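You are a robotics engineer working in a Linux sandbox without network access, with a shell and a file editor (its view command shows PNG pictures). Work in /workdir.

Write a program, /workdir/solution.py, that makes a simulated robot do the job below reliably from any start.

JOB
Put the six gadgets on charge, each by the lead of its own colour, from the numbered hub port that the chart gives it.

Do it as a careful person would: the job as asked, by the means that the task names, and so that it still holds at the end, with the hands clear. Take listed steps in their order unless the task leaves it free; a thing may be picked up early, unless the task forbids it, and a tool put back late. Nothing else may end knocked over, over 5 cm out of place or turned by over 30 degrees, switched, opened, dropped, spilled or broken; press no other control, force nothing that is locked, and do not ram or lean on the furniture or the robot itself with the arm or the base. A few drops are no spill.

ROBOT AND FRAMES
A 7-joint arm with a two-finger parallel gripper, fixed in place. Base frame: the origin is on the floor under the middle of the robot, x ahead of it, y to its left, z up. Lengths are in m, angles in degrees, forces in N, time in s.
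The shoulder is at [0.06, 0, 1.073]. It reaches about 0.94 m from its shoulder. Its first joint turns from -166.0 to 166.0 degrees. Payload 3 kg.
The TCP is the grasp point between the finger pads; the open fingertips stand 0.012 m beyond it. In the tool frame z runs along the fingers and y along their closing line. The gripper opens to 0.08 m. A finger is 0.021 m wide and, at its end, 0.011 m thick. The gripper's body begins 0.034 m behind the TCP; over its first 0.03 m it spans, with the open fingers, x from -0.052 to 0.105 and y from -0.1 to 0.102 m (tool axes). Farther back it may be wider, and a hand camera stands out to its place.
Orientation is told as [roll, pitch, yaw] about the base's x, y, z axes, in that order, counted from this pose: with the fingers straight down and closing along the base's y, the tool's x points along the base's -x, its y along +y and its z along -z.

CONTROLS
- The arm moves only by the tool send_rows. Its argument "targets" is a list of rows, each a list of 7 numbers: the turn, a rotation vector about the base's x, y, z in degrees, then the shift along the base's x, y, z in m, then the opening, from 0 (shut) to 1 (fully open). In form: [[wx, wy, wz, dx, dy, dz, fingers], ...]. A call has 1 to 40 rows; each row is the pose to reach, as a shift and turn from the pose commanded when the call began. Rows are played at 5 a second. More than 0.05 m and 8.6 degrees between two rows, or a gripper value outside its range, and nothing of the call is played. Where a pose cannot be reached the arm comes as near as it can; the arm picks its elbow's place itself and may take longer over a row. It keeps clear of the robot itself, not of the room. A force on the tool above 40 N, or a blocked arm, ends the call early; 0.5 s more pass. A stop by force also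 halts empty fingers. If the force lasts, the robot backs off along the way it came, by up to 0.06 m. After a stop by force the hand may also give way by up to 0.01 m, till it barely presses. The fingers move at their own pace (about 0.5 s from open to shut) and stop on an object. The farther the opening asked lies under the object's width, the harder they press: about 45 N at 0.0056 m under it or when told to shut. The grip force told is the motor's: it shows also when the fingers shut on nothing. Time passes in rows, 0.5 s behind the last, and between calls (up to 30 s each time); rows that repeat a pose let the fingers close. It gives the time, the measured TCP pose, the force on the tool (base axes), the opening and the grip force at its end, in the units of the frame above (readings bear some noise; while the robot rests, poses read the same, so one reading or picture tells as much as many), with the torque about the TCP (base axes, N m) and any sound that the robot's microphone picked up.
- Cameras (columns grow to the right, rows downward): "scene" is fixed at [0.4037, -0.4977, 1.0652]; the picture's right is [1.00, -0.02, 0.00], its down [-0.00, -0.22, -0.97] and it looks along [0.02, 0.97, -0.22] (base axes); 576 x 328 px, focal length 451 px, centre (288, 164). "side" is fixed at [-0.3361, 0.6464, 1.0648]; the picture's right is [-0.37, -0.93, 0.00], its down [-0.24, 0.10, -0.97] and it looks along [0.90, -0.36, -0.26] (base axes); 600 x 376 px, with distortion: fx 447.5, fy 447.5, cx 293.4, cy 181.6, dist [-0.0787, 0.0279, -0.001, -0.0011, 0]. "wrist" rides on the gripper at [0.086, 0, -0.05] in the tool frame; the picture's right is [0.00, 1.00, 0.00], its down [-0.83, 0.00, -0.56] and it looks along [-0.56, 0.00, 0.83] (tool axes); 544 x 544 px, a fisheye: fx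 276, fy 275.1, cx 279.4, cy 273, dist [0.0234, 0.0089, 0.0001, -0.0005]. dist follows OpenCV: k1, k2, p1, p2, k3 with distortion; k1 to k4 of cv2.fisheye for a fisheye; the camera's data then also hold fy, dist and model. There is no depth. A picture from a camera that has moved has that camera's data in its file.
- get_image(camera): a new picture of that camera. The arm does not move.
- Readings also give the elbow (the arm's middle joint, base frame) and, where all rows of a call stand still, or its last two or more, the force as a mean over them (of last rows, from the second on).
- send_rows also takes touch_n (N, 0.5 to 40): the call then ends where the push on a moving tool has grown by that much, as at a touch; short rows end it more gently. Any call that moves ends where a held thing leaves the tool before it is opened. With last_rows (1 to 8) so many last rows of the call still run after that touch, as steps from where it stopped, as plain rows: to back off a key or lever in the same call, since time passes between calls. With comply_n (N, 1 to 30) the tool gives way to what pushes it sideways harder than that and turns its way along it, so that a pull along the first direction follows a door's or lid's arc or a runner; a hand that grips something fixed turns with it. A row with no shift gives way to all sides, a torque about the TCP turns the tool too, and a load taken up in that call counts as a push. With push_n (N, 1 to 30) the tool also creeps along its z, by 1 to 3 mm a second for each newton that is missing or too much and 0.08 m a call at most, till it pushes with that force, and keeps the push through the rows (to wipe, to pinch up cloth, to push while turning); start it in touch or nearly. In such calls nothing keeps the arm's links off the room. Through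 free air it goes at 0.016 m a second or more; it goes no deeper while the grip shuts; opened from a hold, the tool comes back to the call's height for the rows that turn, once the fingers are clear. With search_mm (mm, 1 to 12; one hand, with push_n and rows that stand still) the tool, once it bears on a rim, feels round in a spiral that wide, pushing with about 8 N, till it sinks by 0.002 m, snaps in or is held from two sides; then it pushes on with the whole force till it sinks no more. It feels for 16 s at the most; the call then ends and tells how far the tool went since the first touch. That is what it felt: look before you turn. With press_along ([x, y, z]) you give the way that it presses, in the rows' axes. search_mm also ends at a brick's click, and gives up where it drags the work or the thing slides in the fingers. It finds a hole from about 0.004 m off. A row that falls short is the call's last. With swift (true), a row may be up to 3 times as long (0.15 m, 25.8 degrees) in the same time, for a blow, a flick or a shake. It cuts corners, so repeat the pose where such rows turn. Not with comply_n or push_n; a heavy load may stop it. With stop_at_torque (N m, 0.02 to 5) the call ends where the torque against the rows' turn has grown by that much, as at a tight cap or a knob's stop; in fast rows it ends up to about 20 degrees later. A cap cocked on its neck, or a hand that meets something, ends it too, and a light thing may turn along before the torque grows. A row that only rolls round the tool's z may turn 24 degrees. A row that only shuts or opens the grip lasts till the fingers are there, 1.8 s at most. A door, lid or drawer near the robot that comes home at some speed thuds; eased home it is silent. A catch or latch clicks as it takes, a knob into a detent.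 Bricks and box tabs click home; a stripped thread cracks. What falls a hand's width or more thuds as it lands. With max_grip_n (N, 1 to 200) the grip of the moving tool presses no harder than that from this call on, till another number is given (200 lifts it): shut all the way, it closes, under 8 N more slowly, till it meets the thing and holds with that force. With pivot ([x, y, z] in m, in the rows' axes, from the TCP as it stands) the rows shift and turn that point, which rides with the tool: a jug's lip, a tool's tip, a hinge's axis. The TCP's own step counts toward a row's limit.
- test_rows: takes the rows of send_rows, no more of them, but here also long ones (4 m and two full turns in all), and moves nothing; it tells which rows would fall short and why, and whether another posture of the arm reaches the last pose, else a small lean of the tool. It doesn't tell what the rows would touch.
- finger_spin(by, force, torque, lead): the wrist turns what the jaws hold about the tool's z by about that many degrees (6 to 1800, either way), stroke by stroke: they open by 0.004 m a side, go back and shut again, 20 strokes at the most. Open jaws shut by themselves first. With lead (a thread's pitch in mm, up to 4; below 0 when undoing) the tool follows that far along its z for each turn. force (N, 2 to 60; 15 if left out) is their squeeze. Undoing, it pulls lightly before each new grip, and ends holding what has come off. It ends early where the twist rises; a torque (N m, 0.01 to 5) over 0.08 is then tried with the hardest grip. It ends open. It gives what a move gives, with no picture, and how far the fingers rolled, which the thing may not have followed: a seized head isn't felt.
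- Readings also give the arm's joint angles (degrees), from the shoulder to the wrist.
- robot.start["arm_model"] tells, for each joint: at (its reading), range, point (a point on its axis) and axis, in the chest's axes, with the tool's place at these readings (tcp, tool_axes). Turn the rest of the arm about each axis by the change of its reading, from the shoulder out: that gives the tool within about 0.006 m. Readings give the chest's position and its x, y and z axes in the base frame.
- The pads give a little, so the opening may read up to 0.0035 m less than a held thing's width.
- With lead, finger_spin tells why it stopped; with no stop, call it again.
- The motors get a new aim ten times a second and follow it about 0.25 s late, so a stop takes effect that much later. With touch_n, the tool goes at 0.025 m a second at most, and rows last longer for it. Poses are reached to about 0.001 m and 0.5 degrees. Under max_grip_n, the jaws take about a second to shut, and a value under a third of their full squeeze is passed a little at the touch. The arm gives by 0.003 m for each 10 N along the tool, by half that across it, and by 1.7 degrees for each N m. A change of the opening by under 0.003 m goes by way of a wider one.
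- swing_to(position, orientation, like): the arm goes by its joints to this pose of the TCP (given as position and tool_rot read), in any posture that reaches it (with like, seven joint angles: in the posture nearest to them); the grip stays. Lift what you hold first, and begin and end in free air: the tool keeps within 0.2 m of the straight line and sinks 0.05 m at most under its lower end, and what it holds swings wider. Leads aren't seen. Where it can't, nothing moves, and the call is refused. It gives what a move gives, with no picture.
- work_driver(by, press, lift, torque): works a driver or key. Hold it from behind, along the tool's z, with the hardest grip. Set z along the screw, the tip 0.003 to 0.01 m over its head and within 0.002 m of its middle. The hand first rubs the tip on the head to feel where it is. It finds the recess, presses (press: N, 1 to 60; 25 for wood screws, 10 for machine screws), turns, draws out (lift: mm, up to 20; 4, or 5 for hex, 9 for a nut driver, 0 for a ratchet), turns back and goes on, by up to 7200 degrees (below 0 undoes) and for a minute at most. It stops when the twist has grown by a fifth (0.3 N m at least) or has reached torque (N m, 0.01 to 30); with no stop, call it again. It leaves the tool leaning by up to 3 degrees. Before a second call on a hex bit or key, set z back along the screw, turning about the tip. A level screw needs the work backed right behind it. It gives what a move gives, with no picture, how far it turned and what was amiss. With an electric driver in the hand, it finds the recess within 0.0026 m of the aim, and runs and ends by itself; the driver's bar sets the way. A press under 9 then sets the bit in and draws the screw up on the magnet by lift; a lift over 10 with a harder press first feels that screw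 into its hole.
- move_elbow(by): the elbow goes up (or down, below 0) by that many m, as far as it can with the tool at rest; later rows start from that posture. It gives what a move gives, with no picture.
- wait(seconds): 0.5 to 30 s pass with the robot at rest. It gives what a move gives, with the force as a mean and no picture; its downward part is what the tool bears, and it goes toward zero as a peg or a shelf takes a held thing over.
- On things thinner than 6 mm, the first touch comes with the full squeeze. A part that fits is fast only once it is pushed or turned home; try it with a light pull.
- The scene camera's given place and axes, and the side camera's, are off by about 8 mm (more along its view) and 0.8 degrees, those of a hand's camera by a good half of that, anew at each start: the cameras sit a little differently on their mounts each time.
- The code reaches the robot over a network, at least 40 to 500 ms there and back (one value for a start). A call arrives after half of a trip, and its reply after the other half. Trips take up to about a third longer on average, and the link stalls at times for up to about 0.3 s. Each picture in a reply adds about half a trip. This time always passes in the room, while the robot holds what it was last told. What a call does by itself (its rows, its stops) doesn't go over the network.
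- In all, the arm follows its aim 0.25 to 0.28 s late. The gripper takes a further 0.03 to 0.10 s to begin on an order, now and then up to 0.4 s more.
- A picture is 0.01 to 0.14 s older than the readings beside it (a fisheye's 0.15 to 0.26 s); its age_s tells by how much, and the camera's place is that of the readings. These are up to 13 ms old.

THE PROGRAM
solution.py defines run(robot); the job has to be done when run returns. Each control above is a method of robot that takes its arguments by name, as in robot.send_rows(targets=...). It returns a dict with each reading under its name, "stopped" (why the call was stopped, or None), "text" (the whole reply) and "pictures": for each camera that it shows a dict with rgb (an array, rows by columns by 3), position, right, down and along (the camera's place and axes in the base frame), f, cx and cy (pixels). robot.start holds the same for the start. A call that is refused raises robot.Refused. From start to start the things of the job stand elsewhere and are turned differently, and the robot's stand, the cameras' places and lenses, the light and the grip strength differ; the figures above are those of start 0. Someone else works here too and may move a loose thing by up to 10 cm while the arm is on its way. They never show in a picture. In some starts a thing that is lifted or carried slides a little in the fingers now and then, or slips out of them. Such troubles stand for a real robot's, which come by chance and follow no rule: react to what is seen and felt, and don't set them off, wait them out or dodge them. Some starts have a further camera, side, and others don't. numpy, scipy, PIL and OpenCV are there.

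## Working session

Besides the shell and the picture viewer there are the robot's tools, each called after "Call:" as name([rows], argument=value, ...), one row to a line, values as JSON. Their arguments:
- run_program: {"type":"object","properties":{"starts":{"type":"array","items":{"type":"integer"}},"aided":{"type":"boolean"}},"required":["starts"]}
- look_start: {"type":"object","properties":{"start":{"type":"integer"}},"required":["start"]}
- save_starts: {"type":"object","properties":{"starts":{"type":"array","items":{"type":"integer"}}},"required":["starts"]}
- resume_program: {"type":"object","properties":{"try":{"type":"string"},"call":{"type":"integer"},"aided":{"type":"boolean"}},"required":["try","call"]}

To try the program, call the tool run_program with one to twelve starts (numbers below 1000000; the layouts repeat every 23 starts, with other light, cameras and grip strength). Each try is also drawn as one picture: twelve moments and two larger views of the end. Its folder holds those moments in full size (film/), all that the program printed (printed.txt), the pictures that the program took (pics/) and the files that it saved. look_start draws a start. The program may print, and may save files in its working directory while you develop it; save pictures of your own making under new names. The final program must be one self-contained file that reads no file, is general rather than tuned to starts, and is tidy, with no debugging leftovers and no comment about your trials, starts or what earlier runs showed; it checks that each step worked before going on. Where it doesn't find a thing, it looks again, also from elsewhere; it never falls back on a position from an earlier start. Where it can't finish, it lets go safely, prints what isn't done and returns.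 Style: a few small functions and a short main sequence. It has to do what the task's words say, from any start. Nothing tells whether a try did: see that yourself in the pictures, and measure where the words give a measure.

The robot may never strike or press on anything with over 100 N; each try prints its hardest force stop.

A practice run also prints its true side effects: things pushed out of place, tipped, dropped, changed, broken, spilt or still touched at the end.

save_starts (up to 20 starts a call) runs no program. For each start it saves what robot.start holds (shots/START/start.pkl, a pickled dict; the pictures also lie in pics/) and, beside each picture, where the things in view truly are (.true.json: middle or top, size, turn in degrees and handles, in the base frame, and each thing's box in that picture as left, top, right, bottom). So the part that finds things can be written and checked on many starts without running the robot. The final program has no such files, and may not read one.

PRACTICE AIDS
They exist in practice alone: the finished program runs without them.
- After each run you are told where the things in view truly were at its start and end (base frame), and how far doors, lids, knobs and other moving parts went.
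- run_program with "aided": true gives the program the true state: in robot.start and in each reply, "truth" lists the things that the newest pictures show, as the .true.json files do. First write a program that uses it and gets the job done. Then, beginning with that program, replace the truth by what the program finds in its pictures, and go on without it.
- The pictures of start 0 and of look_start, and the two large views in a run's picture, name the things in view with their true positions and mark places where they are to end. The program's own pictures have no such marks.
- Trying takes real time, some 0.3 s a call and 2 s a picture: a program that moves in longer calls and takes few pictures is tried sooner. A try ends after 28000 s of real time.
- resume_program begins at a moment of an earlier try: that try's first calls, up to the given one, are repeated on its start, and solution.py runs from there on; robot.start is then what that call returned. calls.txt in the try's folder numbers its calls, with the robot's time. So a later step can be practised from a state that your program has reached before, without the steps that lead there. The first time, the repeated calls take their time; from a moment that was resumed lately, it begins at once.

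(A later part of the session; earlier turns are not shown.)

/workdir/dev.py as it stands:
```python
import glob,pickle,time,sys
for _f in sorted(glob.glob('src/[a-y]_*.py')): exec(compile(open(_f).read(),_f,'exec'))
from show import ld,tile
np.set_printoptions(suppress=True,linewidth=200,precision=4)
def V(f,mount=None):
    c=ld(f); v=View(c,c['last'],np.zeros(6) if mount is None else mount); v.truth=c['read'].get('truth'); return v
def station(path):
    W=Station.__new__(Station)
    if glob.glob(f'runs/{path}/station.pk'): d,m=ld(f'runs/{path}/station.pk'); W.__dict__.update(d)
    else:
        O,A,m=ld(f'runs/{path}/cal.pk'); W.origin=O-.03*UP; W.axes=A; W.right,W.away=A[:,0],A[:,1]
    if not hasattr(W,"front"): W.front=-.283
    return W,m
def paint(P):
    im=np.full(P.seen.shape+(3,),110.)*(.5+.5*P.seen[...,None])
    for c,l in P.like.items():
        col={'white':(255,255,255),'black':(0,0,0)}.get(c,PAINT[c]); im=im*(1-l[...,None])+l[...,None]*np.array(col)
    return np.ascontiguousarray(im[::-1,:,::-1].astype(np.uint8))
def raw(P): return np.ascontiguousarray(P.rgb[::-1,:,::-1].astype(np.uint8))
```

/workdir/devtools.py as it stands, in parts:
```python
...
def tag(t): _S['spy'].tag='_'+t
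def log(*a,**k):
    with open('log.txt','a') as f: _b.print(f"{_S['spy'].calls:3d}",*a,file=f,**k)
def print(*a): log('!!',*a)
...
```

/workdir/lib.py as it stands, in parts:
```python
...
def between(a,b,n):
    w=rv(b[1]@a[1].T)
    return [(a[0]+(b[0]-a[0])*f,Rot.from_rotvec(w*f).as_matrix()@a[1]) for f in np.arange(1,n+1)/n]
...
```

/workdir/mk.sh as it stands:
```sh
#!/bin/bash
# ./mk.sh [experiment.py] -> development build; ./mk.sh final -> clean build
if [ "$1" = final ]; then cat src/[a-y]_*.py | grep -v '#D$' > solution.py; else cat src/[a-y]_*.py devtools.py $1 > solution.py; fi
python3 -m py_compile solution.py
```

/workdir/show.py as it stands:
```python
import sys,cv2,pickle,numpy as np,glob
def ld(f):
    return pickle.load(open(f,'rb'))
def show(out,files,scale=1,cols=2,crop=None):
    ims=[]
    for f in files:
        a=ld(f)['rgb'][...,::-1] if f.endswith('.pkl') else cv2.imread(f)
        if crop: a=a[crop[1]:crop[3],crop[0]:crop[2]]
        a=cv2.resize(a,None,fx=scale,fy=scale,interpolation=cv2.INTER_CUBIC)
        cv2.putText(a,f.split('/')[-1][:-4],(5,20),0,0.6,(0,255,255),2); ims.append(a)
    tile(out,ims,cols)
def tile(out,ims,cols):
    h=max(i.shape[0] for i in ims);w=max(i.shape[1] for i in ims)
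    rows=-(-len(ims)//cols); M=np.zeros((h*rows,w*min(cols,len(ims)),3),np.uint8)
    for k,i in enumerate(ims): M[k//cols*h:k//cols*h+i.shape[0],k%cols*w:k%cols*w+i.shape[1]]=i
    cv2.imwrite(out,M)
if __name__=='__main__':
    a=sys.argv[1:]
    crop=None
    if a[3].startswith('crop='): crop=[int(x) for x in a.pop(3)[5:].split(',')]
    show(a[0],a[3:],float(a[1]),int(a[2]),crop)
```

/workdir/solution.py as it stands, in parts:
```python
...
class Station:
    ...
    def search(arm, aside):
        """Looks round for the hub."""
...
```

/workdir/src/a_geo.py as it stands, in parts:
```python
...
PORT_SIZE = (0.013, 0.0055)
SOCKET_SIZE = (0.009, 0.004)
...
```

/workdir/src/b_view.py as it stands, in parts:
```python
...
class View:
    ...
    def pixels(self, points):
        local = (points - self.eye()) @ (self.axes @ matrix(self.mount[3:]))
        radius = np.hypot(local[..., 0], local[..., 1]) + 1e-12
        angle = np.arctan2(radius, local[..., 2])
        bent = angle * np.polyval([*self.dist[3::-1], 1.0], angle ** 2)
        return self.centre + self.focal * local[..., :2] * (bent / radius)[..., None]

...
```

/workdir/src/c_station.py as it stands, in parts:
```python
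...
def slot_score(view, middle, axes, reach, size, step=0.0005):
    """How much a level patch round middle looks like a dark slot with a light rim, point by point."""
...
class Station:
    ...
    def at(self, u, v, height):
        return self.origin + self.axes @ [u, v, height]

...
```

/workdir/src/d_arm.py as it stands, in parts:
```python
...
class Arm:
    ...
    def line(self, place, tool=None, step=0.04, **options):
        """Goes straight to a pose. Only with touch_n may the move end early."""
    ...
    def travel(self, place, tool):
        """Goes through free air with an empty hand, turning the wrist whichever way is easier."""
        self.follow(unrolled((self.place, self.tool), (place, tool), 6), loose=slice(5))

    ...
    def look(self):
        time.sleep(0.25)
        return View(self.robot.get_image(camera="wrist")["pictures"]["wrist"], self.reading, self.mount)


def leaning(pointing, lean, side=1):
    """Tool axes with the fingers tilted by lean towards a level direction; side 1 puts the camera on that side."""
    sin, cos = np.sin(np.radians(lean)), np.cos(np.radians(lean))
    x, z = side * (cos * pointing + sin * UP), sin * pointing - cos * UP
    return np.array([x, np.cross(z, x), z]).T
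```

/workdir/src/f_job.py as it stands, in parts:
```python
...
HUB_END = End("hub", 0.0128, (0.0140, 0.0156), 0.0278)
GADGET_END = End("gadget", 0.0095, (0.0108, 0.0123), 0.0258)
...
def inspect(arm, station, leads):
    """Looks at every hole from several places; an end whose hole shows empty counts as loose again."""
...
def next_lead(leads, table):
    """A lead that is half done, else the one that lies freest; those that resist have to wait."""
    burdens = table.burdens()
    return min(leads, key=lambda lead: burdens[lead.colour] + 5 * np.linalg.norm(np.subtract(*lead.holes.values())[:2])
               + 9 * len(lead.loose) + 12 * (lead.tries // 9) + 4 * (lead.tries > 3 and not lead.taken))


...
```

```bash
cd /workdir; cat src/f_job.py
```

```text
# ---------------------------------------------------------------- finding a plug

LEAN = 45
MOST_TRIES = 20
End = collections.namedtuple("End", "name least_seen flat reach")
HUB_END = End("hub", 0.0128, (0.0140, 0.0156), 0.0278)
GADGET_END = End("gadget", 0.0095, (0.0108, 0.0123), 0.0258)


class Lead:
    """A lead's holes, its ends that are still loose, and where its next plug has been taken and laid."""

    def __init__(self, colour, station):
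        self.colour = colour
        self.holes = {HUB_END: station.ports[station.chart[colour]], GADGET_END: station.sockets[colour]}
        self.loose, self.tries, self.was_whole = [HUB_END, GADGET_END], 0, False
        self.taken, self.laid = [], []

    def anchor(self):
        """The hole that holds the other end, or None."""
        return next((hole for end, hole in self.holes.items() if end not in self.loose), None)

    def seated(self, end):
        self.loose.remove(end)
        self.taken, self.laid, self.was_whole = [], [], self.was_whole or not self.loose


def crowding(place, others, radius):
    return sum(np.exp(-np.sum((place - other)[:2] ** 2) / radius ** 2) for other in others)


def overview(arm, station, u=0.0, v=-0.11, height=0.25):
    arm.travel(station.at(u, v, height), leaning(station.away, 0, -1))
    tag('ov')  #D
    return Patch(arm.look(), station, station.at(0, -0.13, 0), (0.46, 0.17), 0.001)


def joined(colour, patches, plugs):
    """The plug that two patches show as these two, at its true height; or None if they differ."""
    rays = [(patch.eye - plug.middle) / (patch.eye - plug.middle)[2] for patch, plug in zip(patches, plugs)]
    if plugs[0].pointing @ plugs[1].pointing < 0.7:
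        return None
    pointing = unit(plugs[0].pointing + plugs[1].pointing)
    weights = np.array([np.cross(UP, pointing), 0.3 * pointing])
    gap, spread = weights @ (plugs[0].middle - plugs[1].middle), weights @ (rays[1] - rays[0])
    lift = np.clip(gap @ spread / (spread @ spread), 0, 0.035)
    if np.linalg.norm(gap - lift * spread) > 0.0025:
        return None
    middle = np.mean([plug.middle + lift * ray for plug, ray in zip(plugs, rays)], 0)
    return Plug(middle - min(lift, 0.003 if colour == "white" else 0.001) * UP, pointing,
                np.mean([plug.width for plug in plugs]) * (1 - lift / 0.175),
                np.mean([plug.score for plug in plugs]) - 3 * lift)


def close_look(arm, station, colour, guess):
    """The plugs near a guess as two close views show them."""
    across, patches = np.cross(UP, guess.pointing), []
    for side in np.array([1, -1]) * (1 if across @ (arm.place - guess.middle) > 0 else -1):
        u, v, _ = station.local(guess.middle + 0.04 * side * across)
        arm.travel(station.at(u, min(v + 0.06, -0.1), 0.13), leaning(station.away, 0, -1))
        tag('cl')  #D
        patches.append(Patch(arm.look(), station, guess.middle, (0.07, 0.07), 0.0005))
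    seen = [[plug for plug in patch.plugs(colour) if np.linalg.norm(plug.middle - guess.middle) < 0.03] for patch in patches]
    log('    pair', [[pstr(station, p) for p in ps] for ps in seen])  #D
    return [plug for pair in itertools.product(*seen) if (plug := joined(colour, patches, pair))]


def find_plug(arm, station, lead, table):
    """The lead's plug that is to go in next, or None, and the table round it; looks from several places."""
    def promise(plug):
        wrong_end = len(lead.loose) == 2 and 0.0095 < plug.width < 0.0135
        return plug.score + 10 * plug.width - 0.3 * wrong_end - 0.08 * crowding(plug.middle, lead.taken, 0.015)

    found = []
    for place in [None, (-0.2, -0.15, 0.22), (0.2, -0.15, 0.22), (0, -0.17, 0.18)]:
        table = overview(arm, station, *place) if place else table
        guesses = sorted(table.plugs(lead.colour), key=lambda plug: -plug.score - 40 * plug.width)
        log('  see', [pstr(station, plug) for plug in guesses])  #D
        for guess in guesses[:3]:
            if crowding(guess.middle, [plug.middle for plug in found], 0.008) < 0.5:
                found += [plug for plug in close_look(arm, station, lead.colour, guess) if grasp_pose(arm, station, plug, 0)]
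            if found and max(map(promise, found)) > 0.75:
                break
        if found and max(map(promise, found)) > 0.65:
            break
    return max(found, key=promise, default=None), table


# ---------------------------------------------------------------- taking and laying a plug

def grasp_pose(arm, station, plug, lean):
    """(place, tool, skew) of the easiest grasp across a plug's body as it lies on the table, or None."""
    best, found = 99, None
    for skew in (0, 6, -6, 12, -12, 18, -18):
        if best < abs(skew) / 3 + 1.5:
            break
        for side in (1,) if lean else (1, -1):
            tool = leaning(turn(UP, skew) @ plug.pointing, lean, side)
            place = plug.middle - 0.009 * np.sin(np.radians(lean)) * plug.pointing
            place[2] = station.origin[2] + (0.0157 if lean else 0.012)
            for strain, angles in arm.joints.postures((place, tool))[:1] if station.clearance(place, tool) > 0.004 else []:
                cost = strain + abs(skew) / 3 + (0 if lean else 3 * arm.joints.winding(angles) ** 2)
                if cost < best:
                    best, found = cost, (place, tool, skew)
    return found


def lies_ready(arm, station, lead, plug, table):
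    """Whether a plug can be taken with a leaning hand, as it must be for plugging."""
    anchor, clutter = lead.anchor(), table.clutter(lead.colour, plug.middle, plug.pointing)
    stretched = anchor is None or np.linalg.norm((plug.middle - anchor)[:2]) > 0.15
    log('  plug', pstr(station, plug), 'lift', round((station.local(plug.middle)[2] - 0.004) * 1000, 1), 'clutter', round(clutter, 2), truth(arm, station, plug.middle))  #D
    return (stretched and plug.width > lead.loose[0].least_seen and clutter < 0.6 + 0.15 * len(lead.taken)
            and grasp_pose(arm, station, plug, LEAN) is not None)


def land(arm, station, place, tool, pointing, leeway):
    """Lowers the open fingers round a plug, to within leeway of place; tells whether the way was free.

    If a finger meets something, they go down farther along the plug and shove it aside.
    """
    hover = place[2] + 0.018
    for shift in np.outer([0, 0.022, -0.022, 0.04, -0.04], pointing):
        if shift.any() and station.clearance(place + shift, tool) < 0.004:
            continue
        arm.line(place + shift + (hover - place[2]) * UP, tool, step=0.025)
        arm.line(place + shift, tool, step=0.0015, touch_n=2)
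        log('    down', round(shift @ pointing * 1000), round((arm.place[2] - place[2]) * 1000, 1)) if arm.reading['stopped'] or shift.any() else 0  #D
        if arm.place[2] < place[2] + leeway:
            if shift.any():
                arm.line(arm.place - shift + 0.0005 * UP, step=0.005, touch_n=6)
            return not shift.any()
        hover = arm.place[2] + 0.007
        arm.line(arm.place + 0.007 * UP)
    raise Trouble("the fingers find no room beside the plug")


def take(arm, station, plug, lean, leeway):
    """Grips a plug; tells whether it lay undisturbed. A leaning hand presses it flat with a light grip first."""
    place, tool, skew = grasp_pose(arm, station, plug, lean)
    lift = station.local(plug.middle)[2] - 0.004
    arm.travel(place + (0.12 + lift) * UP, tool)
    arm.fingers((max(plug.width, 0.013) + 0.009 + 0.025 * abs(np.sin(np.radians(skew)))) / 0.08)
    free = land(arm, station, place + max(lift, 0.0025 if lean else 0.001) * UP, tool, plug.pointing, leeway)
    if lean:
        tag('pre'); arm.look(); t0 = truth(arm, station, plug.middle)  #D
        arm.fingers(0, max_grip_n=2)
        w0 = arm.reading['grip_width'], arm.reading['finger_force']  #D
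        arm.rows(between((arm.place, arm.tool), (place - 0.4 * lift * plug.pointing, tool), 5))
        log('    press', w0, round((arm.place[2] - place[2]) * 1000, 1), arm.reading['ft_force'], t0)  #D
    arm.fingers(0, max_grip_n=200)
    log('   took lean', lean, 'skew', skew, 'above', round((arm.place[2] - place[2]) * 1000, 1), 'w', arm.reading['grip_width'])  #D
    if not arm.holds():
        raise Trouble("the fingers shut on nothing")
    level = unit(tool[:, 0] * [1, 1, 0])
    arm.held = tool.T @ level * np.sign(level @ plug.pointing), arm.place[2] - plug.middle[2] + 0.0005
    arm.line(arm.place + 0.03 * UP, step=0.015)
    return free


def clear_spots(arm, station, lead, table, trailing):
    """Places and directions for the held plug, best first; trailing leaves room for the whole lead behind it."""
    anchor, here, spots = lead.anchor(), station.local(arm.place), []
    pointing = unit(arm.tool @ arm.held[0] * [1, 1, 0] + 0.3 * station.away)
    for v, u in itertools.product((station.front + 0.035, -0.22, -0.19, -0.16, -0.12), span(0.36, 0.005)):
        middle = station.at(u, v, 0.004)
        if anchor is not None:
            way, length = unit((middle - anchor) * [1, 1, 0]), np.linalg.norm(middle - anchor)
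            effort = ((length - 0.285) / 0.06) ** 2 + abs(u - here[0]) + 4 * (v - station.front) + 9 * (length > 0.305)
        elif trailing:
            way, effort = np.copysign(1, u) * station.right, np.hypot((abs(u) - 0.2) / 0.2, (v + 0.17) / 0.05)
        else:
            way, effort = unit(pointing + (middle - arm.place) * [4, 4, 0]), np.hypot(u - here[0], v - here[1]) / 0.3
        cost = effort + 0.5 * crowding(middle, lead.laid + lead.taken, 0.025) + 1.5 * table.clutter(lead.colour, middle, way)
        spots.append((cost, Plug(middle, way, 0, 0)))
    best = []
    for cost, spot in sorted(spots, key=lambda entry: entry[0]):
        if cost < 9 and len(best) < 25 and crowding(spot.middle, best, 0.015) < 0.5:
            best.append(spot.middle)
            if grasp_pose(arm, station, spot, LEAN):
                yield spot


def way_to_spot(arm, station, spot, trailing):
    """Poses that bring the held plug, nose first, over a spot; trailing lifts the whole lead on the way."""
    (way, height), (u, v, here) = arm.held, station.local(arm.place)
    tool = leaning(spot.pointing, np.degrees(np.arcsin(way[2])), np.sign(way[0]))
    corners = [(station.at(u, -0.12, here + 0.02), leaning(station.away, 0, -1))] if v > -0.05 else []
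    if trailing:
        corners = [(station.at(u, -0.16, 0.38), arm.tool), (spot.middle - 0.3 * spot.pointing + 0.36 * UP, tool)]
    corners = [(arm.place, arm.tool), *corners, (spot.middle + (height + 0.03) * UP, tool)]
    return [pose for start, end in zip(corners, corners[1:]) for pose in between(start, end, 4)]


def lies_flat(arm, end):
    """Whether the fingers hold this kind of plug squarely across its width."""
    return arm.holds() and end.flat[0] < arm.reading["grip_width"] < end.flat[1]


def lay_down(arm, station, lead, table):
    """Lays the held plug on a clear spot. A tied cable is drawn straight first, or it would spring back."""
    tangled = lead.anchor() is None and (len(lead.laid) % 3 == 2 or lies_flat(arm, GADGET_END))
    ways = ((spot, way_to_spot(arm, station, spot, trailing)) for trailing in (True, False)[not tangled:]
            for spot in clear_spots(arm, station, lead, table, trailing))
    spot, way = next(((spot, way) for spot, way in ways if arm.joints.can_follow(arm.angles, way)), (None, None))
    if spot is None:
        raise Trouble("there is no room to lay the plug")
    log('   spot', pstr(station, spot), 'trail' * (len(way) == 12))  #D
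    lead.laid.append(spot.middle)
    pops = arm.heard["pop"]
    arm.follow(way)
    if lead.anchor() is not None:
        slack = 0.34 - np.linalg.norm(spot.middle - lead.anchor())
        arm.line(arm.place + slack * spot.pointing - 0.01 * UP, step=0.003, touch_n=1.5)
        log('   taut', round(np.linalg.norm((arm.place - lead.anchor())[:2]), 3), arm.reading['ft_force']) if arm.reading['stopped'] else 0  #D
    if arm.heard["pop"] > pops:
        raise Trouble("a plug has popped out")
    arm.line(spot.middle + (arm.held[1] + 0.008) * UP, step=0.015)
    arm.line(spot.middle + arm.held[1] * UP, step=0.002, touch_n=2)
    arm.release()


def topple(arm, station, side):
    """With a fingertip, tips the plug that stands on its edge between the open fingers."""
    tip = (arm.tool[2, 2] * 0.012 - abs(arm.tool[2, 0]) * 0.0105)
    arm.line(np.append(arm.place[:2], station.origin[2] + 0.0095 - tip), step=0.005)
    arm.line(arm.place + side * 0.021 * arm.tool[:, 1], step=0.005)


def restage(arm, station, lead, table):
    """Lays the held plug where it is better to take, flat side down."""
    on_edge = arm.reading["grip_width"] < 0.0095
    lay_down(arm, station, lead, table)
    if on_edge:
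        log('   topple', (-1) ** len(lead.laid))  #D
        topple(arm, station, (-1) ** len(lead.laid))
    arm.line(arm.place + 0.1 * UP)


# ---------------------------------------------------------------- plugging in

def carry_free(arm, station, port):
    """Lifts the whole lead clear of the table and trails it up to the port."""
    here, u, tool = station.local(arm.place), station.local(port)[0], leaning(station.away, LEAN, -1)
    high = station.at(here[0], -0.16, 0.40), arm.tool
    poses = between((arm.place, arm.tool), high, 4) + unrolled(high, (station.at(u, -0.21, 0.36), tool), 6)
    poses += [(station.at(u, v, height), tool) for v, height in
              [(-0.235, 0.28), (-0.2, 0.25), (-0.15, 0.22), (-0.08, 0.17), (-0.0125, 0.1)]]
    arm.follow(poses, loose=slice(3, 10))


def carry_tied(arm, station, hole):
    """Takes a plug whose other end is in over its hole, the short way."""
    here, goal = station.local(arm.place), station.local(hole) + [0, -arm.held[1], 0.05]
    midway = station.at((here[0] + goal[0]) / 2, -0.10, goal[2] + 0.01), leaning(station.away, 0, -1)
    arm.follow(between((arm.place, arm.tool), midway, 4)
               + between(midway, (station.at(*goal), leaning(station.away, LEAN, -1)), 5))


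def push(arm, depth, force):
    """Pushes straight down until it meets the force; tells whether a plug snapped home."""
    snaps = arm.heard["snap"]
    arm.rows(between((arm.place, arm.tool), (arm.place - depth * UP, arm.tool), int(depth / 0.002)), touch_n=force)
    st('push', arm)  #D
    return arm.heard["snap"] > snaps


def feel_round(arm):
    """Feels for the hole in a spiral; tells whether the plug snapped home."""
    snaps = arm.heard["snap"]
    arm.rows([(arm.place, arm.tool)] * 3, push_n=16, search_mm=3, press_along=[0, 0, -1])
    st('search', arm)  #D
    return arm.heard["snap"] > snaps


def grip_higher(arm, end):
    """Takes a plug that stands in its hole a little higher up."""
    log('   regrip')  #D
    arm.fingers((arm.reading["grip_width"] + 0.003) / 0.08)
    arm.rows([(arm.place + 0.005 * UP, arm.tool)])
    arm.fingers(0)
    return lies_flat(arm, end)


def plug_in(arm, station, hole, end):
    """Pushes the held plug into the hole until it snaps home, and learns from where it went in."""
    rim, first_touch = hole - arm.held[1] * station.away + end.reach * UP, 0
    for aside in (0, -0.003, 0.003):
        if not lies_flat(arm, end):
            raise Trouble("the plug has slipped in the fingers")
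        aim = rim + station.bias[end] + aside * station.away
        arm.line(aim + 0.007 * UP, leaning(station.away, LEAN, -1), step=0.015)
        DEBUG.update(rim=rim, W=station, snaps=arm.heard['snap'], hole=hole); tag('above'); arm.look(); st('above', arm)  #D
        home = push(arm, 0.026, 17)
        first_touch = max(first_touch, arm.place[2])
        home = home or arm.place[2] > rim[2] - 0.007 and feel_round(arm)
        if not home and arm.place[2] < first_touch - 0.0035:
            home = push(arm, 0.012, 20)
        if not home and arm.place[2] - hole[2] < 0.0163:
            home = grip_higher(arm, end) and push(arm, 0.012, 20)
        if home:
            station.bias[end] += 0.5 * np.clip((arm.place - rim - station.bias[end]) * [1, 1, 0], -0.002, 0.002)
            return
        arm.rows(between((arm.place, arm.tool), (arm.place + 0.018 * UP, arm.tool), 3))
    raise Trouble("the plug does not snap home")


def pull_out(arm, station, lead):
    """Grips the lead's hub plug in its port and pulls it out."""
    tool = leaning(station.away, LEAN, -1)
    arm.held = tool.T @ -UP, 0.013
    place = lead.holes[HUB_END] - arm.held[1] * station.away + station.bias[HUB_END] + (HUB_END.reach - 0.009) * UP
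    arm.travel(place - 0.1 * station.away + 0.16 * UP, tool)
    arm.release()
    arm.line(place - 0.04 * tool[:, 2] + 0.01 * UP, tool, step=0.02)
    arm.line(place, step=0.004, touch_n=8)
    arm.fingers(0)
    log('   pull out', ((arm.place - place) @ station.axes * 1000).round(1), arm.reading['grip_width'])  #D
    if not arm.holds():
        raise Trouble("the hub plug cannot be gripped in its port")
    lead.loose = [HUB_END, GADGET_END]
    arm.line(arm.place + 0.05 * UP, step=0.01)


def withdraw(arm, station):
    """Opens the fingers and takes the hand back over the open table."""
    arm.release()
    arm.rows(between((arm.place, arm.tool), (arm.place - 0.05 * arm.tool[:, 2] + 0.02 * UP, arm.tool), 4))
    u, v, height = station.local(arm.place)
    arm.follow(between((arm.place, arm.tool), (station.at(u, min(v, -0.12), max(0.2, height)), arm.tool), 3))


# ---------------------------------------------------------------- the job

def fetch(arm, station, lead, table):
    """Takes the lead's next plug; tells whether the grip is fit for plugging.

    A gadget plug that cannot be had is brought back to the table by pulling out the hub plug.
    """
    may_pull = lead.loose == [GADGET_END] and not lead.was_whole
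    plug, table = (None, table) if may_pull and len(lead.taken) >= 6 else find_plug(arm, station, lead, table)
    if plug:
        lean = LEAN if lies_ready(arm, station, lead, plug, table) else 0
        leeway = 0.0035 + 0.0012 * crowding(plug.middle, lead.taken, 0.01)
        lead.taken.append(plug.middle)
        return take(arm, station, plug, lean, leeway) and lean and lies_flat(arm, lead.loose[0])
    if not may_pull:
        lead.tries += 3
        raise Trouble("no plug of it shows within reach")
    pull_out(arm, station, lead)
    return lies_flat(arm, HUB_END)


def attempt(arm, station, lead, table):
    """Plugs in the lead's next end, or else lays that plug better for the next attempt."""
    try:
        if fetch(arm, station, lead, table):
            end = lead.loose[0]
            (carry_free if lead.anchor() is None else carry_tied)(arm, station, lead.holes[end])
            plug_in(arm, station, lead.holes[end], end)
            lead.seated(end)
            return withdraw(arm, station)
    except Trouble as trouble:
        print(f"{lead.colour} lead: {trouble}")
    if arm.holds():
        restage(arm, station, lead, table)
    else:
        withdraw(arm, station)


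def let_go(arm, station):
    """After a mishap, lowers what the hand holds to the open table and takes the hand away."""
    with contextlib.suppress(Trouble):
        if arm.holds():
            u, _, height = station.local(arm.place)
            arm.line(station.at(u, -0.13, height + 0.01))
            arm.line(arm.place - height * UP, step=0.005, touch_n=3)
    with contextlib.suppress(Trouble):
        withdraw(arm, station)


def inspect(arm, station, leads):
    """Looks at every hole from several places; an end whose hole shows empty counts as loose again."""
    for end, size, limit, tool, places in [
            (HUB_END, PORT_SIZE, 0.8, leaning(station.away, 0, -1), [(0.1, -0.11, 0.25), (-0.1, -0.11, 0.25)]),
            (GADGET_END, SOCKET_SIZE, 0.7, leaning(station.away, 40), [(u, -0.06, 0.29) for u in (-0.2, 0, 0.2)])]:
        for place in places:
            arm.travel(station.at(*place), tool)
            tag('insp')  #D
            view = arm.look()
            for lead in leads:
                if end not in lead.loose and slot_score(view, lead.holes[end], station.axes, (0.002, 0.002), size)[0].max() > limit:
                    print(f"{lead.colour} lead: its {end.name} plug has come out")
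                    lead.loose = [other for other in lead.holes if other in lead.loose + [end]]


def next_lead(leads, table):
    """A lead that is half done, else the one that lies freest; those that resist have to wait."""
    burdens = table.burdens()
    return min(leads, key=lambda lead: burdens[lead.colour] + 5 * np.linalg.norm(np.subtract(*lead.holes.values())[:2])
               + 9 * len(lead.loose) + 12 * (lead.tries // 9) + 4 * (lead.tries > 3 and not lead.taken))


def connect_all(arm, station, leads):
    """Works through the leads, and inspects the holes at the end and whenever a plug is heard to pop."""
    def left():
        return [lead for lead in leads if lead.loose and lead.tries < MOST_TRIES]

    for _ in range(4 * MOST_TRIES):
        try:
            if arm.heard.pop("pop", 0) or not left():
                inspect(arm, station, leads)
            if not left():
                return
            table = overview(arm, station)
            lead = next_lead(left(), table)
            lead.tries += 1
            log('==', lead.colour, lead.loose[0].name, lead.tries, 't', arm.reading['time'])  #D
            attempt(arm, station, lead, table)
        except Trouble as trouble:
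            print(f"Trouble: {trouble}")
            let_go(arm, station)


def run(robot):
    arm = Arm(robot)
    try:
        station = Station(arm)
    except Trouble as trouble:
        return print(f"Not done: no lead is plugged in, for {trouble}")
    keep(arm, station)  #D
    leads = [Lead(colour, station) for colour in PAINT]
    connect_all(arm, station, leads)
    with contextlib.suppress(Trouble):
        arm.travel(station.at(0, -0.15, 0.32), leaning(station.away, 20))
    tag('end'); arm.look()  #D
    missing = [f"the {lead.colour} lead's {end.name} plug" for lead in leads for end in lead.loose]
    print("Not done: not plugged in are " + ", ".join(missing) if missing else "All six gadgets are plugged in.")
```

```bash
cd /workdir; cat devtools.py; cat t9.py; cat lg.py; cat ovs.py; cat drop.py; ls runs | tail -30; ls runs/025_start11011
```

```text
import pickle as _pk, os as _os, builtins as _b
np.set_printoptions(suppress=True,linewidth=200,precision=4)
_S={}
class Spy:
    """wraps the robot: keeps every picture with its reading"""
    def __init__(s,robot):
        s._r=robot; s.start=robot.start; s.Refused=robot.Refused; s.last=robot.start; s.n=0; s.calls=0; s.tag=''; s.truth=robot.start.get('truth'); _S['spy']=s
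    def __getattr__(s,name):
        f=getattr(s._r,name)
        def call(**kw):
            s.calls+=1
            try: r=f(**kw)
            except s.Refused as e: s.calls-=1; log('    REFUSED',name,str(e)[:40],np.round(s.last['joint angles']),np.round(kw.get('like',[]))); raise
            st=r.get('stopped') or ''
            if st and 'as much as was asked' not in st and 'sank' not in st: log('    STOP',name,st[:130],r.get('position'),r.get('ft_force'))
            if r.get('heard') and r['heard']!='snap': log('    HEARD',r['heard'])
            if name=='swing_to' and np.abs(np.array(r['joint angles'])-kw['like']).max()>12: log('    UNLIKE',np.round(r['joint angles']),np.round(kw['like']))
            if r.get('truth'): s.truth=r['truth']
            if name=='get_image':
                c=dict(r['pictures'][kw['camera']]); c['read']={k:v for k,v in r.items() if k!='pictures'}
                c['last']={k:v for k,v in s.last.items() if k not in('pictures','arm_model')}; c['call']=s.calls
                _pk.dump(c,open(f'{s.calls:03d}{s.tag}.pkl','wb')); s.n+=1; s.tag=''
            elif 'position' in r: s.last=r
            return r
        return call
def tag(t): _S['spy'].tag='_'+t
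def log(*a,**k):
    with open('log.txt','a') as f: _b.print(f"{_S['spy'].calls:3d}",*a,file=f,**k)
def print(*a): log('!!',*a)
def pstr(W,p): return f"({W.local(p.middle)[0]*1000:.0f},{W.local(p.middle)[1]*1000:.0f}) d{(azimuth(p.pointing@W.axes)+90)%360-180:.0f} w{p.width*1000:.0f} s{p.score:.2f}"
def truth(arm,W,near):
    T=[t for t in arm.robot.truth or [] if 'plug' in t['name'] and np.linalg.norm(np.array(t['centre'])-near)<.045]
    if not T: return ''
    t=min(T,key=lambda t:np.linalg.norm(np.array(t['centre'])-near)); c=(np.array(t['centre'])-near)@W.axes*1000
    return f"| {c.round()} yaw {(t['yaw']-azimuth(W.axes[:,0])+90)%180-90:.0f} tilt {t['tilt']}"
def st(t,arm):
    W=DEBUG['W']; log('   ',t,((arm.place-DEBUG['rim'])@W.axes*1000).round(1),'snap'*(arm.heard['snap']-DEBUG['snaps']),arm.reading['grip_width'],*([truth(arm,W,DEBUG['hole'])] if t=='above' else []))
def keep(arm,W):
    DEBUG["Wk"]=W
    _pk.dump(({k:v for k,v in W.__dict__.items() if k!='bias'},arm.mount),open('station.pk','wb')); log('dz',round((.74-W.origin[2])*1000,1),'front',round(W.front,3),W.chart)
try: START=int(_os.getcwd().split('start')[-1])
except Exception: START=-1
def load_station(arm,path):
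    d,m=_pk.load(open('/workdir/runs/'+path+'/station.pk','rb')); W=Station.__new__(Station); W.__dict__.update(d); arm.mount[:]=m; return W
_run=run
def run(robot):
    try: globals().get('experiment',_run)(Spy(robot))
    except Exception:
        import traceback; log(traceback.format_exc()[-900:])
    log('END t',_S['spy'].last['time'])
import os; os.environ['OPENBLAS_NUM_THREADS']='1'
exec(open('dev.py').read())
import re
ims=[]; H=[];G=[]
for run in sorted(glob.glob('runs/02[2345]_*')):
    if not glob.glob(run+'/station.pk'): continue
    W,m=station(run[5:]); fs=sorted(glob.glob(run+'/*_insp.pkl'),key=lambda f:int(f.split('/')[-1].split('_')[0]))[-5:]
    ok='All six' in open(run+'/log.txt').read() or '11011' in run
    if not ok: continue
    vs=[V(f,m) for f in fs]
    h=np.array([[slot_score(v,p,W.axes,(.002,.002),PORT_SIZE)[0].max() for p in W.ports] for v in vs[:2]])
    g=np.array([[slot_score(v,p,W.axes,(.002,.002),SOCKET_SIZE)[0].max() for p in W.sockets.values()] for v in vs[2:]])
    H.append(h);G.append(g)
    if '025' in run: 
        for v in vs[2:]: ims.append(np.ascontiguousarray(v.rgb[60:330,:,::-1].astype(np.uint8)))
    if g.max()>.55: print(run,list(W.sockets),g.round(2).tolist())
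H=np.array(H);G=np.array(G); print(np.sort(H.ravel())[-6:],np.sort(G.ravel())[-8:], np.sort(np.sort(G,1)[:,-2].ravel())[-5:])
# empty sockets
for run in ('022_start38','023_start45','023_start47','023_start58'):
    W,m=station(run); fs=sorted(glob.glob('runs/'+run+'/*_insp.pkl'),key=lambda f:int(f.split('/')[-1].split('_')[0]))
    for k in (0,len(fs)-5):
        vs=[V(f,m) for f in fs[k:k+5]]
        g=np.array([[slot_score(v,p,W.axes,(.002,.002),SOCKET_SIZE)[0].max() for p in W.sockets.values()] for v in vs[2:]])
        h=np.array([[slot_score(v,p,W.axes,(.002,.002),PORT_SIZE)[0].max() for p in W.ports] for v in vs[:2]])
        print(run,{c:[round(float(x),2) for x in col] for c,col in zip(W.sockets,g.T) if col.max()>.5},[[round(float(x),2) for x in col] for col in h.T if col.max()>.6])
tile('v/a.png',ims,3)
import sys,re
# condensed log: one line per attempt.  lg.py [-a] [-f] RUN...   (-a all detail, -f only failures)
fl=[a for a in sys.argv[1:] if a[0]=='-']
for f in [a for a in sys.argv[1:] if a[0]!='-']:
    print('#####',f); out=[]
    for l in open('runs/'+f+'/log.txt'):
        l=l.rstrip(); n=l.split()[0] if l.split() else ''
        if re.search('UNLIKE|REFUSED|burdens| dz ',l): continue
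        if '-a' not in fl and re.search('  *pair | see | press |inspect',l): continue
        l=re.sub(r"[\[\]']",'',l); l=re.sub(r'\.(?=\s|$)','',l); l=re.sub(' +',' ',l).strip()
        if '==' in l or not out: out.append(re.sub(r' t [\d.]+','',l).replace('== ','')); continue
        l=l[len(n):].strip()
        if '-a' not in fl:
            l=re.sub(r'\| \S+ \S+ \S+ yaw \S+ ','',l) if l.startswith('plug') else l
            l=re.sub(r'above \S+ \S+ \S+ 0.0\d+','in',l); l=re.sub(r' w0 s(?=\d)','',l); l=re.sub(r'^(push|search) \S+ \S+ (\S+)( snap)? 0.0\d+',r'\1 \2\3',l)
            l=l.replace('clutter ','c').replace('lift ','h').replace('tilt ','t').replace('took lean ','L').replace(' skew 0','').replace('above ','^').replace('w 0.0','w').replace('plug (','(').replace('yaw ','y').replace('| ','')
        l=re.sub(r"the commanded pose.*","",l).replace(" lead:",":"); out[-1]+=" ; "+l[:110]
    for l in out:
        if '-f' in fl and 'snap' in l and not re.search('!!|STOP|HEARD',l): continue
        print(l)
import os; os.environ['OPENBLAS_NUM_THREADS']='1'
exec(open('dev.py').read())
# ovs.py cols run:call ...   flattened overviews (call 'last' = last overview)
ims=[]
for a in sys.argv[2:]:
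    if ':' in a: run,a=a.split(':')
    W,m=station(run); f=sorted(glob.glob(f'runs/{run}/*_ov.pkl'))[-1] if a=='last' else glob.glob(f'runs/{run}/{int(a):03d}*.pkl')[0]
    pts=grid(W.at(0,-.09,.004),W.axes,span(.39,.0012),span(.23,.0012))
    im=np.ascontiguousarray(V(f,m).sample(pts)[::-1,:,::-1].astype(np.uint8)); cv2.putText(im,run[4:]+' '+a,(5,20),0,.6,(0,255,255),2); ims.append(im)
tile('v/a.png',ims,int(sys.argv[1]))
def experiment(robot):
    import random; rnd=random.Random(START); swing=robot.swing_to
    def swing_to(**kw):
        r=swing(**kw)
        if .006<r['grip_width']<.02 and r['finger_force']>10 and rnd.random()<.06:
            log('    DROP at',(DEBUG['Wk'].local(np.array(r['position']))*1000).round())
            robot.send_rows(targets=[[0,0,0,0,0,0,.3]]); robot.wait(seconds=.5)
            r=dict(robot.send_rows(targets=[[0,0,0,0,0,0,0]])); r['stopped']='the held thing left the tool'
        return r
    robot.swing_to=swing_to
    _run(robot)
022_start37
022_start38
022_start40
022_start41
022_start45
023_start45
023_start47
023_start48
023_start51
023_start53
023_start55
023_start58
023_start60
023_start63
023_start66
024_start1001
024_start10010
024_start11011
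024_start12012
024_start2002
024_start3003
024_start4004
024_start5005
024_start6006
024_start7007
024_start8008
024_start9009
025_start11011
025_start8008
025_start9009
002.pkl
004.pkl
006.pkl
010.pkl
012.pkl
014.pkl
016.pkl
021_ov.pkl
023_cl.pkl
025_cl.pkl
031_pre.pkl
046_above.pkl
055_ov.pkl
057_cl.pkl
059_cl.pkl
064_pre.pkl
072_above.pkl
079_ov.pkl
081_cl.pkl
083_cl.pkl
090_pre.pkl
103_above.pkl
112_ov.pkl
114_cl.pkl
116_cl.pkl
131_ov.pkl
133_cl.pkl
135_cl.pkl
140_pre.pkl
149_above.pkl
158_ov.pkl
160_cl.pkl
162_cl.pkl
169_pre.pkl
182_above.pkl
192_ov.pkl
194_cl.pkl
196_cl.pkl
201_pre.pkl
215_ov.pkl
217_cl.pkl
219_cl.pkl
224_pre.pkl
232_above.pkl
241_ov.pkl
243_cl.pkl
245_cl.pkl
252_pre.pkl
265_above.pkl
275_ov.pkl
277_cl.pkl
279_cl.pkl
299_ov.pkl
301_cl.pkl
303_cl.pkl
308_pre.pkl
318_above.pkl
328_ov.pkl
330_cl.pkl
332_cl.pkl
339_pre.pkl
351_above.pkl
361_ov.pkl
363_cl.pkl
365_cl.pkl
379_ov.pkl
381_cl.pkl
383_cl.pkl
399_ov.pkl
401_cl.pkl
403_cl.pkl
408_pre.pkl
416_above.pkl
426_ov.pkl
428_cl.pkl
430_cl.pkl
436_pre.pkl
449_above.pkl
457_ov.pkl
459_cl.pkl
461_cl.pkl
475_ov.pkl
477_cl.pkl
479_cl.pkl
495_ov.pkl
497_cl.pkl
499_cl.pkl
504_pre.pkl
513_above.pkl
521_insp.pkl
523_insp.pkl
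527_insp.pkl
530_insp.pkl
532_insp.pkl
536_ov.pkl
538_ov.pkl
541_ov.pkl
543_ov.pkl
548_ov.pkl
550_ov.pkl
553_ov.pkl
555_ov.pkl
560_ov.pkl
562_ov.pkl
565_ov.pkl
567_ov.pkl
572_ov.pkl
574_ov.pkl
577_ov.pkl
579_ov.pkl
584_ov.pkl
586_ov.pkl
589_ov.pkl
591_ov.pkl
596_insp.pkl
598_insp.pkl
602_insp.pkl
605_insp.pkl
607_insp.pkl
611_end.pkl
calls.txt
film
film.png
log.txt
pics
printed.txt
solution.py
station.pk
```

```bash
cd /workdir; cat > t9.py <<'EOF'
import os; os.environ['OPENBLAS_NUM_THREADS']='1'
exec(open('dev.py').read())
import re
ims=[]; H=[];G=[]
def insp(run): return sorted(glob.glob(run+'/*_insp.pkl'),key=lambda f:int(f.split('/')[-1].split('_')[0]))
for run in sorted(glob.glob('runs/0[12]*_*')):
    if not glob.glob(run+'/station.pk') or len(insp(run))<5: continue
    try:
        W,m=station(run[5:]); fs=insp(run)[-5:]
        vs=[V(f,m) for f in fs]
    except Exception as e: print(run,'x'); continue
    ok='All six' in open(run+'/log.txt').read() or '11011' in run
    h=np.array([[slot_score(v,p,W.axes,(.002,.002),PORT_SIZE)[0].max() for p in W.ports] for v in vs[:2]])
    g=np.array([[slot_score(v,p,W.axes,(.002,.002),SOCKET_SIZE)[0].max() for p in W.sockets.values()] for v in vs[2:]])
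    if '025_start11011' in run: 
        for v in vs[2:]:
            p=v.pixels(W.sockets['yellow']).astype(int); im=np.ascontiguousarray(v.rgb[...,::-1].astype(np.uint8)); 
            im=cv2.copyMakeBorder(im,60,60,60,60,cv2.BORDER_REPLICATE)[p[1]:p[1]+120,p[0]:p[0]+120]
            ims.append(cv2.resize(im,None,fx=3,fy=3,interpolation=cv2.INTER_CUBIC))
    if ok: H.append(h);G.append(g)
    if g.max()>.55 or h.max()>.65: print(run,ok,{c:[round(float(x),2) for x in col] for c,col in zip(W.sockets,g.T) if col.max()>.5},[[round(float(x),2) for x in col] for col in h.T if col.max()>.6])
H=np.array(H);G=np.array(G); print(len(H),np.sort(H.ravel())[-6:],np.sort(G.ravel())[-8:], np.sort(np.sort(G,1)[:,-2].ravel())[-5:])
tile('v/a.png',ims,3)
EOF
python3 t9.py
```

```text
runs/020_start0 False {'green': [0.54, 0.27, 0.45], 'yellow': [0.56, 0.37, 0.43]} [[0.18, 0.63]]
runs/020_start13 False {'yellow': [0.58, 0.4, 0.52], 'white': [0.5, 0.37, 0.39], 'green': [0.53, 0.49, 0.53]} [[0.2, 0.72]]
runs/020_start21 False {'yellow': [0.53, 0.37, 0.44], 'white': [0.5, 0.42, 0.44]} [[0.25, 0.7]]
runs/020_start3 False {'green': [0.54, 0.52, 0.51], 'yellow': [0.91, 0.92, 0.92]} [[0.49, 0.71], [0.93, 0.93], [0.13, 0.84]]
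runs/020_start6 False {'yellow': [0.52, 0.28, 0.46], 'black': [0.0, 0.75, 0.67]} [[0.22, 0.62]]
runs/022_start27 True {'yellow': [0.54, 0.24, 0.41], 'white': [0.48, 0.43, 0.59], 'red': [0.36, 0.5, 0.0]} [[0.59, 0.65], [0.65, 0.48], [0.63, 0.55]]
runs/022_start30 True {'yellow': [0.58, 0.32, 0.35], 'green': [0.49, 0.36, 0.51]} [[0.53, 0.65], [0.6, 0.69], [0.62, 0.49], [0.62, 0.53]]
runs/022_start32 True {'yellow': [0.55, 0.39, 0.27]} [[0.61, 0.63], [0.62, 0.66], [0.64, 0.46], [0.63, 0.54]]
runs/022_start34 True {'yellow': [0.54, 0.36, 0.43], 'white': [0.5, 0.18, 0.47], 'green': [0.52, 0.58, 0.45]} [[0.59, 0.69], [-0.05, 0.63], [0.68, 0.5], [0.63, 0.53]]
runs/022_start38 False {'green': [0.57, 0.35, 0.5], 'yellow': [0.53, 0.41, 0.44], 'white': [0.89, 0.91, 0.87]} [[0.6, 0.65], [0.66, 0.48], [0.63, 0.52], [0.95, 0.94]]
runs/022_start40 True {'white': [0.5, 0.44, 0.45], 'green': [0.52, 0.38, 0.5]} [[0.53, 0.65], [0.62, 0.53]]
runs/022_start41 True {'yellow': [0.57, 0.51, 0.46], 'red': [0.27, 0.51, 0.0], 'green': [0.49, 0.54, 0.53]} [[0.49, 0.66], [0.61, 0.52]]
runs/023_start45 False {'yellow': [0.0, 0.55, 0.47], 'white': [0.0, 0.82, 0.89], 'blue': [0.83, 0.0, 0.93]} [[0.95, 0.97], [0.96, 0.96], [0.95, 0.96], [0.95, 0.96]]
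runs/023_start47 False {'yellow': [0.0, 0.41, 0.56], 'white': [0.0, 0.67, 0.86]} [[0.95, 0.94], [0.95, 0.94], [0.8, 0.23], [0.75, 0.4], [0.93, 0.67]]
runs/023_start51 True {'yellow': [0.0, 0.48, 0.56], 'green': [0.31, 0.0, 0.5]} [[0.94, 0.94], [0.95, 0.95], [0.92, 0.66]]
runs/025_start11011 True {'yellow': [0.72, 0.56, 0.24], 'green': [0.51, 0.52, 0.49]} [[0.55, 0.66], [0.54, 0.64], [0.63, 0.47], [0.62, 0.53]]
runs/025_start8008 True {'white': [0.51, 0.22, 0.4]} [[0.52, 0.65], [0.62, 0.53]]
runs/025_start9009 True {'green': [0.51, 0.49, 0.31]} [[-0.0, 0.68], [0.62, 0.51]]
12 [0.6934 0.9228 0.9431 0.9432 0.9465 0.9536] [0.5471 0.5551 0.5588 0.5667 0.5769 0.5786 0.5939 0.7174] [0.5073 0.5132 0.521  0.5336 0.5551]
```

View /workdir/v/a.png

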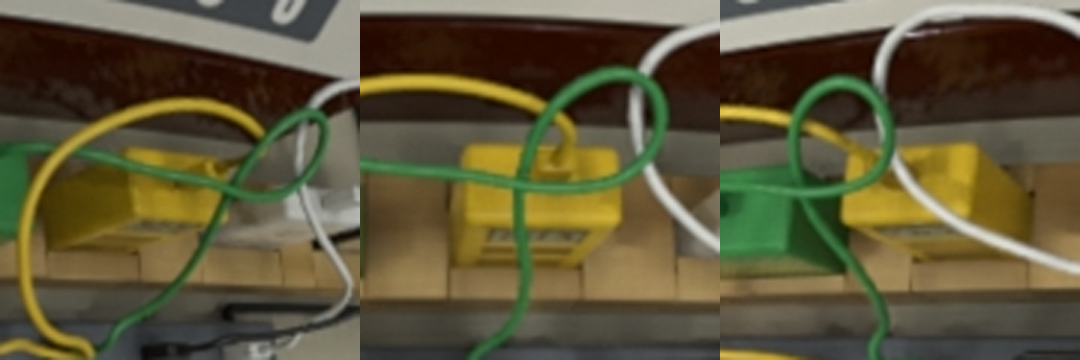

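```bash
cd /workdir; sed -n 1,32p runs/025_start9009/log.txt; for r in runs/02[2345]_*; do echo -n "$r:$(wc -l < $r/log.txt 2>/dev/null) "; done; grep -h "place\[2\] - plug\|arm.held = tool.T @ level" runs/02[235]_start{45,47,9009}/solution.py 2>/dev/null
```

```text
 22 dz -1.8 front -0.283 {'blue': 0, 'red': 1, 'yellow': 2, 'green': 3, 'black': 4, 'white': 5}
 26 == blue hub 1 t 48.0
 26   see ['(-319,-71) d-31 w13 s0.69', '(-275,-99) d-31 w10 s0.69']
 30     pair [['(-319,-72) d-31 w15 s0.87'], ['(-319,-72) d-33 w15 s0.88']]
 30   plug (-319,-72) d-32 w15 s0.87 lift 0.0 clutter 0.26 | [ 3.  5. -2.] yaw -33 tilt 90
 38     press (0.0156, 3.4) -0.1 [0.5, 0.0, 2.1] | [ 3.  5. -2.] yaw -33 tilt 90
 39    took lean 45 skew 0 above -0.1 w 0.0153
 50     above [ 0.7 -0.7  6.1]  0.0153 | [ 1. -0. 22.] yaw 0 tilt 1
 51     push [ -0.4  -1.4 -10.1] snap 0.0153
 57 == blue gadget 2 t 109.3
 57   see ['(-182,-151) d-159 w10 s0.78']
 61     pair [['(-181,-152) d-159 w11 s0.85'], ['(-181,-152) d-157 w12 s0.86']]
 61   plug (-181,-152) d-158 w11 s0.86 lift 0.0 clutter 0.11 | [ 2. -4. -1.] yaw 22 tilt 90
 68     press (0.0131, 2.7) 1.1 [-0.3, -0.6, 0.1] | [ 2. -4. -1.] yaw 22 tilt 90
 69    took lean 45 skew 0 above 1.1 w 0.0121
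 74     above [ 1.3 -0.2  7.3]  0.0121 | [ 1. -0. 23.] yaw 0 tilt 3
 75     push [-0.3  0.8 -9.2] snap 0.0121
 81 == white hub 1 t 156.5
 81   see ['(-64,-106) d-3 w15 s0.85', '(-11,-106) d-7 w13 s0.85']
 85     pair [['(-64,-107) d-3 w15 s0.89'], ['(-62,-106) d-5 w14 s0.82']]
 85   plug (-63,-108) d-4 w14 s0.84 lift 0.4 clutter 0.0 | [ 0.  6. -2.] yaw -5 tilt 90
 94     press (0.0155, 3.0) 0.1 [1.3, -0.8, 2.6] | [ 0.  6. -2.] yaw -5 tilt 90
 95    took lean 45 skew -6 above 0.0 w 0.0148
105     above [-0.4 -1.   7. ]  0.0148 | [-0.  1. 23.] yaw 1 tilt 1
106     push [ -0.3  -0.8 -10.3] snap 0.0148
113 == white gadget 2 t 220.5
113   see ['(104,-152) d-167 w10 s0.77']
117     pair [['(103,-153) d-169 w11 s0.82'], ['(103,-153) d-167 w11 s0.89']]
117   plug (103,-153) d-168 w11 s0.85 lift 0.0 clutter 0.66 | [ 1. -2. -2.] yaw 13 tilt 87
121     down 0 1.0
122    took lean 0 skew 0 above 1.8 w 0.0118
123    spot (285,-248) d-151 w0 s0.00 
runs/022_start27:144 runs/022_start30:144 runs/022_start32:137 runs/022_start34:133 runs/022_start35:276 runs/022_start37:169 runs/022_start38:171 runs/022_start40:151 runs/022_start41:180 runs/022_start45:6 runs/023_start45:533 runs/023_start47:655 runs/023_start48:152 runs/023_start51:227 runs/023_start53:235 runs/023_start55:199 runs/023_start58:390 runs/023_start60:235 runs/023_start63:167 runs/023_start66:311 runs/024_start1001: runs/024_start10010: runs/024_start11011: runs/024_start12012: runs/024_start2002: runs/024_start3003: runs/024_start4004: runs/024_start5005: runs/024_start6006: runs/024_start7007: runs/024_start8008: runs/024_start9009: runs/025_start11011:197 runs/025_start8008:139 runs/025_start9009:157     arm.held = tool.T @ level * np.sign(level @ plug.pointing), arm.place[2] - plug.middle[2] + 0.0005
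    arm.held = tool.T @ level * np.sign(level @ plug.pointing), arm.place[2] - plug.middle[2] + 0.0005
    arm.held = tool.T @ level * np.sign(level @ plug.pointing), arm.place[2] - plug.middle[2] + 0.0005bash: runs/024_start1001/log.txt: No such file or directory
bash: runs/024_start10010/log.txt: No such file or directory
bash: runs/024_start11011/log.txt: No such file or directory
bash: runs/024_start12012/log.txt: No such file or directory
bash: runs/024_start2002/log.txt: No such file or directory
bash: runs/024_start3003/log.txt: No such file or directory
bash: runs/024_start4004/log.txt: No such file or directory
bash: runs/024_start5005/log.txt: No such file or directory
bash: runs/024_start6006/log.txt: No such file or directory
bash: runs/024_start7007/log.txt: No such file or directory
bash: runs/024_start8008/log.txt: No such file or directory
bash: runs/024_start9009/log.txt: No such file or directory
```

```bash
cd /workdir; cat > t10.py <<'EOF'
import re,glob,numpy as np
rows=[]
for f in sorted(glob.glob('runs/02[35]_*/log.txt')):
    if 'arm.place[2] - plug.middle[2] + 0.0005' not in open(f.replace('log.txt','solution.py')).read(): continue
    cur={}
    for l in open(f):
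        if '==' in l: cur={'name':' '.join(l.split()[2:4])}
        m=re.search(r'plug \(.*lift (\S+) clutter (\S+)(?: \| .*tilt (\d+))?',l)
        if m: cur.update(lift=float(m[1]),cl=float(m[2]),tilt=m[3])
        m=re.search(r'took lean 45 skew \S+ above (\S+)',l)
        if m: cur['ab']=float(m[1])
        m=re.search(r'above \[\s*(\S+)\s+(\S+)\s+(\S+?)\s*\].*\| \[\s*(\S+)\s+(\S+)\s+(\S+?)\s*\] yaw \S+ tilt (\d+)',l)
        if m and 'ab' in cur and 'done' not in cur:
            cur['done']=1; rows.append((cur['lift'],cur['cl'],cur['tilt'],cur['ab'],float(m[5])-float(m[2]),int(m[7]),cur['name']))
rows.sort(key=lambda r:r[0])
print(len(rows),'low lift mean',np.mean([r[4] for r in rows if r[0]<1]),np.std([r[4] for r in rows if r[0]<1]))
for r in rows:
    if r[0]>=1: print(r[0],r[1],r[2],r[3],'err',round(r[4],1),'tilt',r[5],r[6])
EOF
python3 t10.py
```

```text
130 low lift mean 0.11171171171171171 1.304167867569115
1.0 0.44 90 1.8 err -1.8 tilt 0 green hub
1.1 0.08 73 -0.2 err 1.5 tilt 3 yellow gadget
1.3 0.12 90 1.3 err 0.4 tilt 0 red gadget
1.9 0.05 74 -0.3 err 0.3 tilt 13 white hub
2.0 0.24 102 0.3 err -0.4 tilt 10 green hub
2.2 0.75 90 2.2 err 1.0 tilt 0 green hub
2.3 0.03 74 0.7 err 1.1 tilt 12 white hub
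2.3 0.49 84 4.1 err 0.9 tilt 0 white gadget
2.4 0.17 90 1.1 err 0.6 tilt 0 red hub
2.7 0.14 77 0.7 err 2.8 tilt 9 blue hub
2.8 0.32 79 2.0 err -1.1 tilt 12 yellow gadget
3.0 0.12 66 -0.3 err 2.3 tilt 5 red gadget
3.2 0.14 75 1.1 err 0.3 tilt 7 blue gadget
3.5 0.43 75 1.0 err 0.9 tilt 10 white hub
3.7 0.04 74 0.5 err 3.7 tilt 2 yellow gadget
4.1 0.36 69 2.4 err 1.7 tilt 10 white gadget
5.2 0.15 105 1.8 err -0.7 tilt 11 yellow hub
5.3 0.08 75 0.4 err 3.2 tilt 4 green hub
8.4 0.28 90 7.5 err -0.5 tilt 0 blue gadget
```

```bash
cd /workdir; python3 - <<'EOF'
p='src/f_job.py'; s=open(p).read()
def rep(a,b):
    global s
    assert s.count(a)==1,(s.count(a),a); s=s.replace(a,b)
rep("""        arm.rows(between((arm.place, arm.tool), (place - 0.4 * lift * plug.pointing, tool), 5))
""","""        arm.rows(between((arm.place, arm.tool), (place - 0.4 * lift * plug.pointing, tool), 5), touch_n=10)
""")
rep("""arm.place[2] - plug.middle[2] + 0.0005
""","""(arm.place[2] + place[2] + lift) / 2 - plug.middle[2] + 0.0005
""")
rep("""station.origin[2] + 0.0095 - tip), step=0.005)
    arm.line(arm.place + side * 0.021 * arm.tool[:, 1], step=0.005)
""","""station.origin[2] + 0.0095 - tip), step=0.005, touch_n=5)
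    arm.line(arm.place + side * 0.021 * arm.tool[:, 1], step=0.005, touch_n=10)
""")
a=s.index('def inspect('); b=s.index('def next_lead(')
s=s[:a]+'''def inspect(arm, station, leads):
    """Looks at every hole from several places; one that shows empty very clearly, or twice, has lost its plug."""
    for end, size, limit, tool, places in [
            (HUB_END, PORT_SIZE, 0.75, leaning(station.away, 0, -1), [(u, -0.11, 0.25) for u in (0.12, 0, -0.12)]),
            (GADGET_END, SOCKET_SIZE, 0.63, leaning(station.away, 40), [(u, -0.06, 0.29) for u in (-0.2, 0, 0.2)])]:
        views = []
        for place in places:
            arm.travel(station.at(*place), tool)
            tag('insp')  #D
            views.append(arm.look())
        for lead in leads:
            *_, second, best = sorted(slot_score(view, lead.holes[end], station.axes, (0.002, 0.002), size)[0].max()
                                      for view in views)
            if end not in lead.loose and (best > 0.86 or second > limit):
                print(f"{lead.colour} lead: its {end.name} plug has come out")
                lead.loose = [other for other in lead.holes if other in lead.loose + [end]]


'''+s[b:]
open(p,'w').write(s)
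EOF
./mk.sh; python3 -c "
# held = mean of measured and nominal
lift=.0037; above=.0005; place=.0157; mid=.004+lift
print((place+above+place+lift)/2-mid+.0005, .0122-.5*(lift-above))"
```

```text
0.0106 0.0106
```

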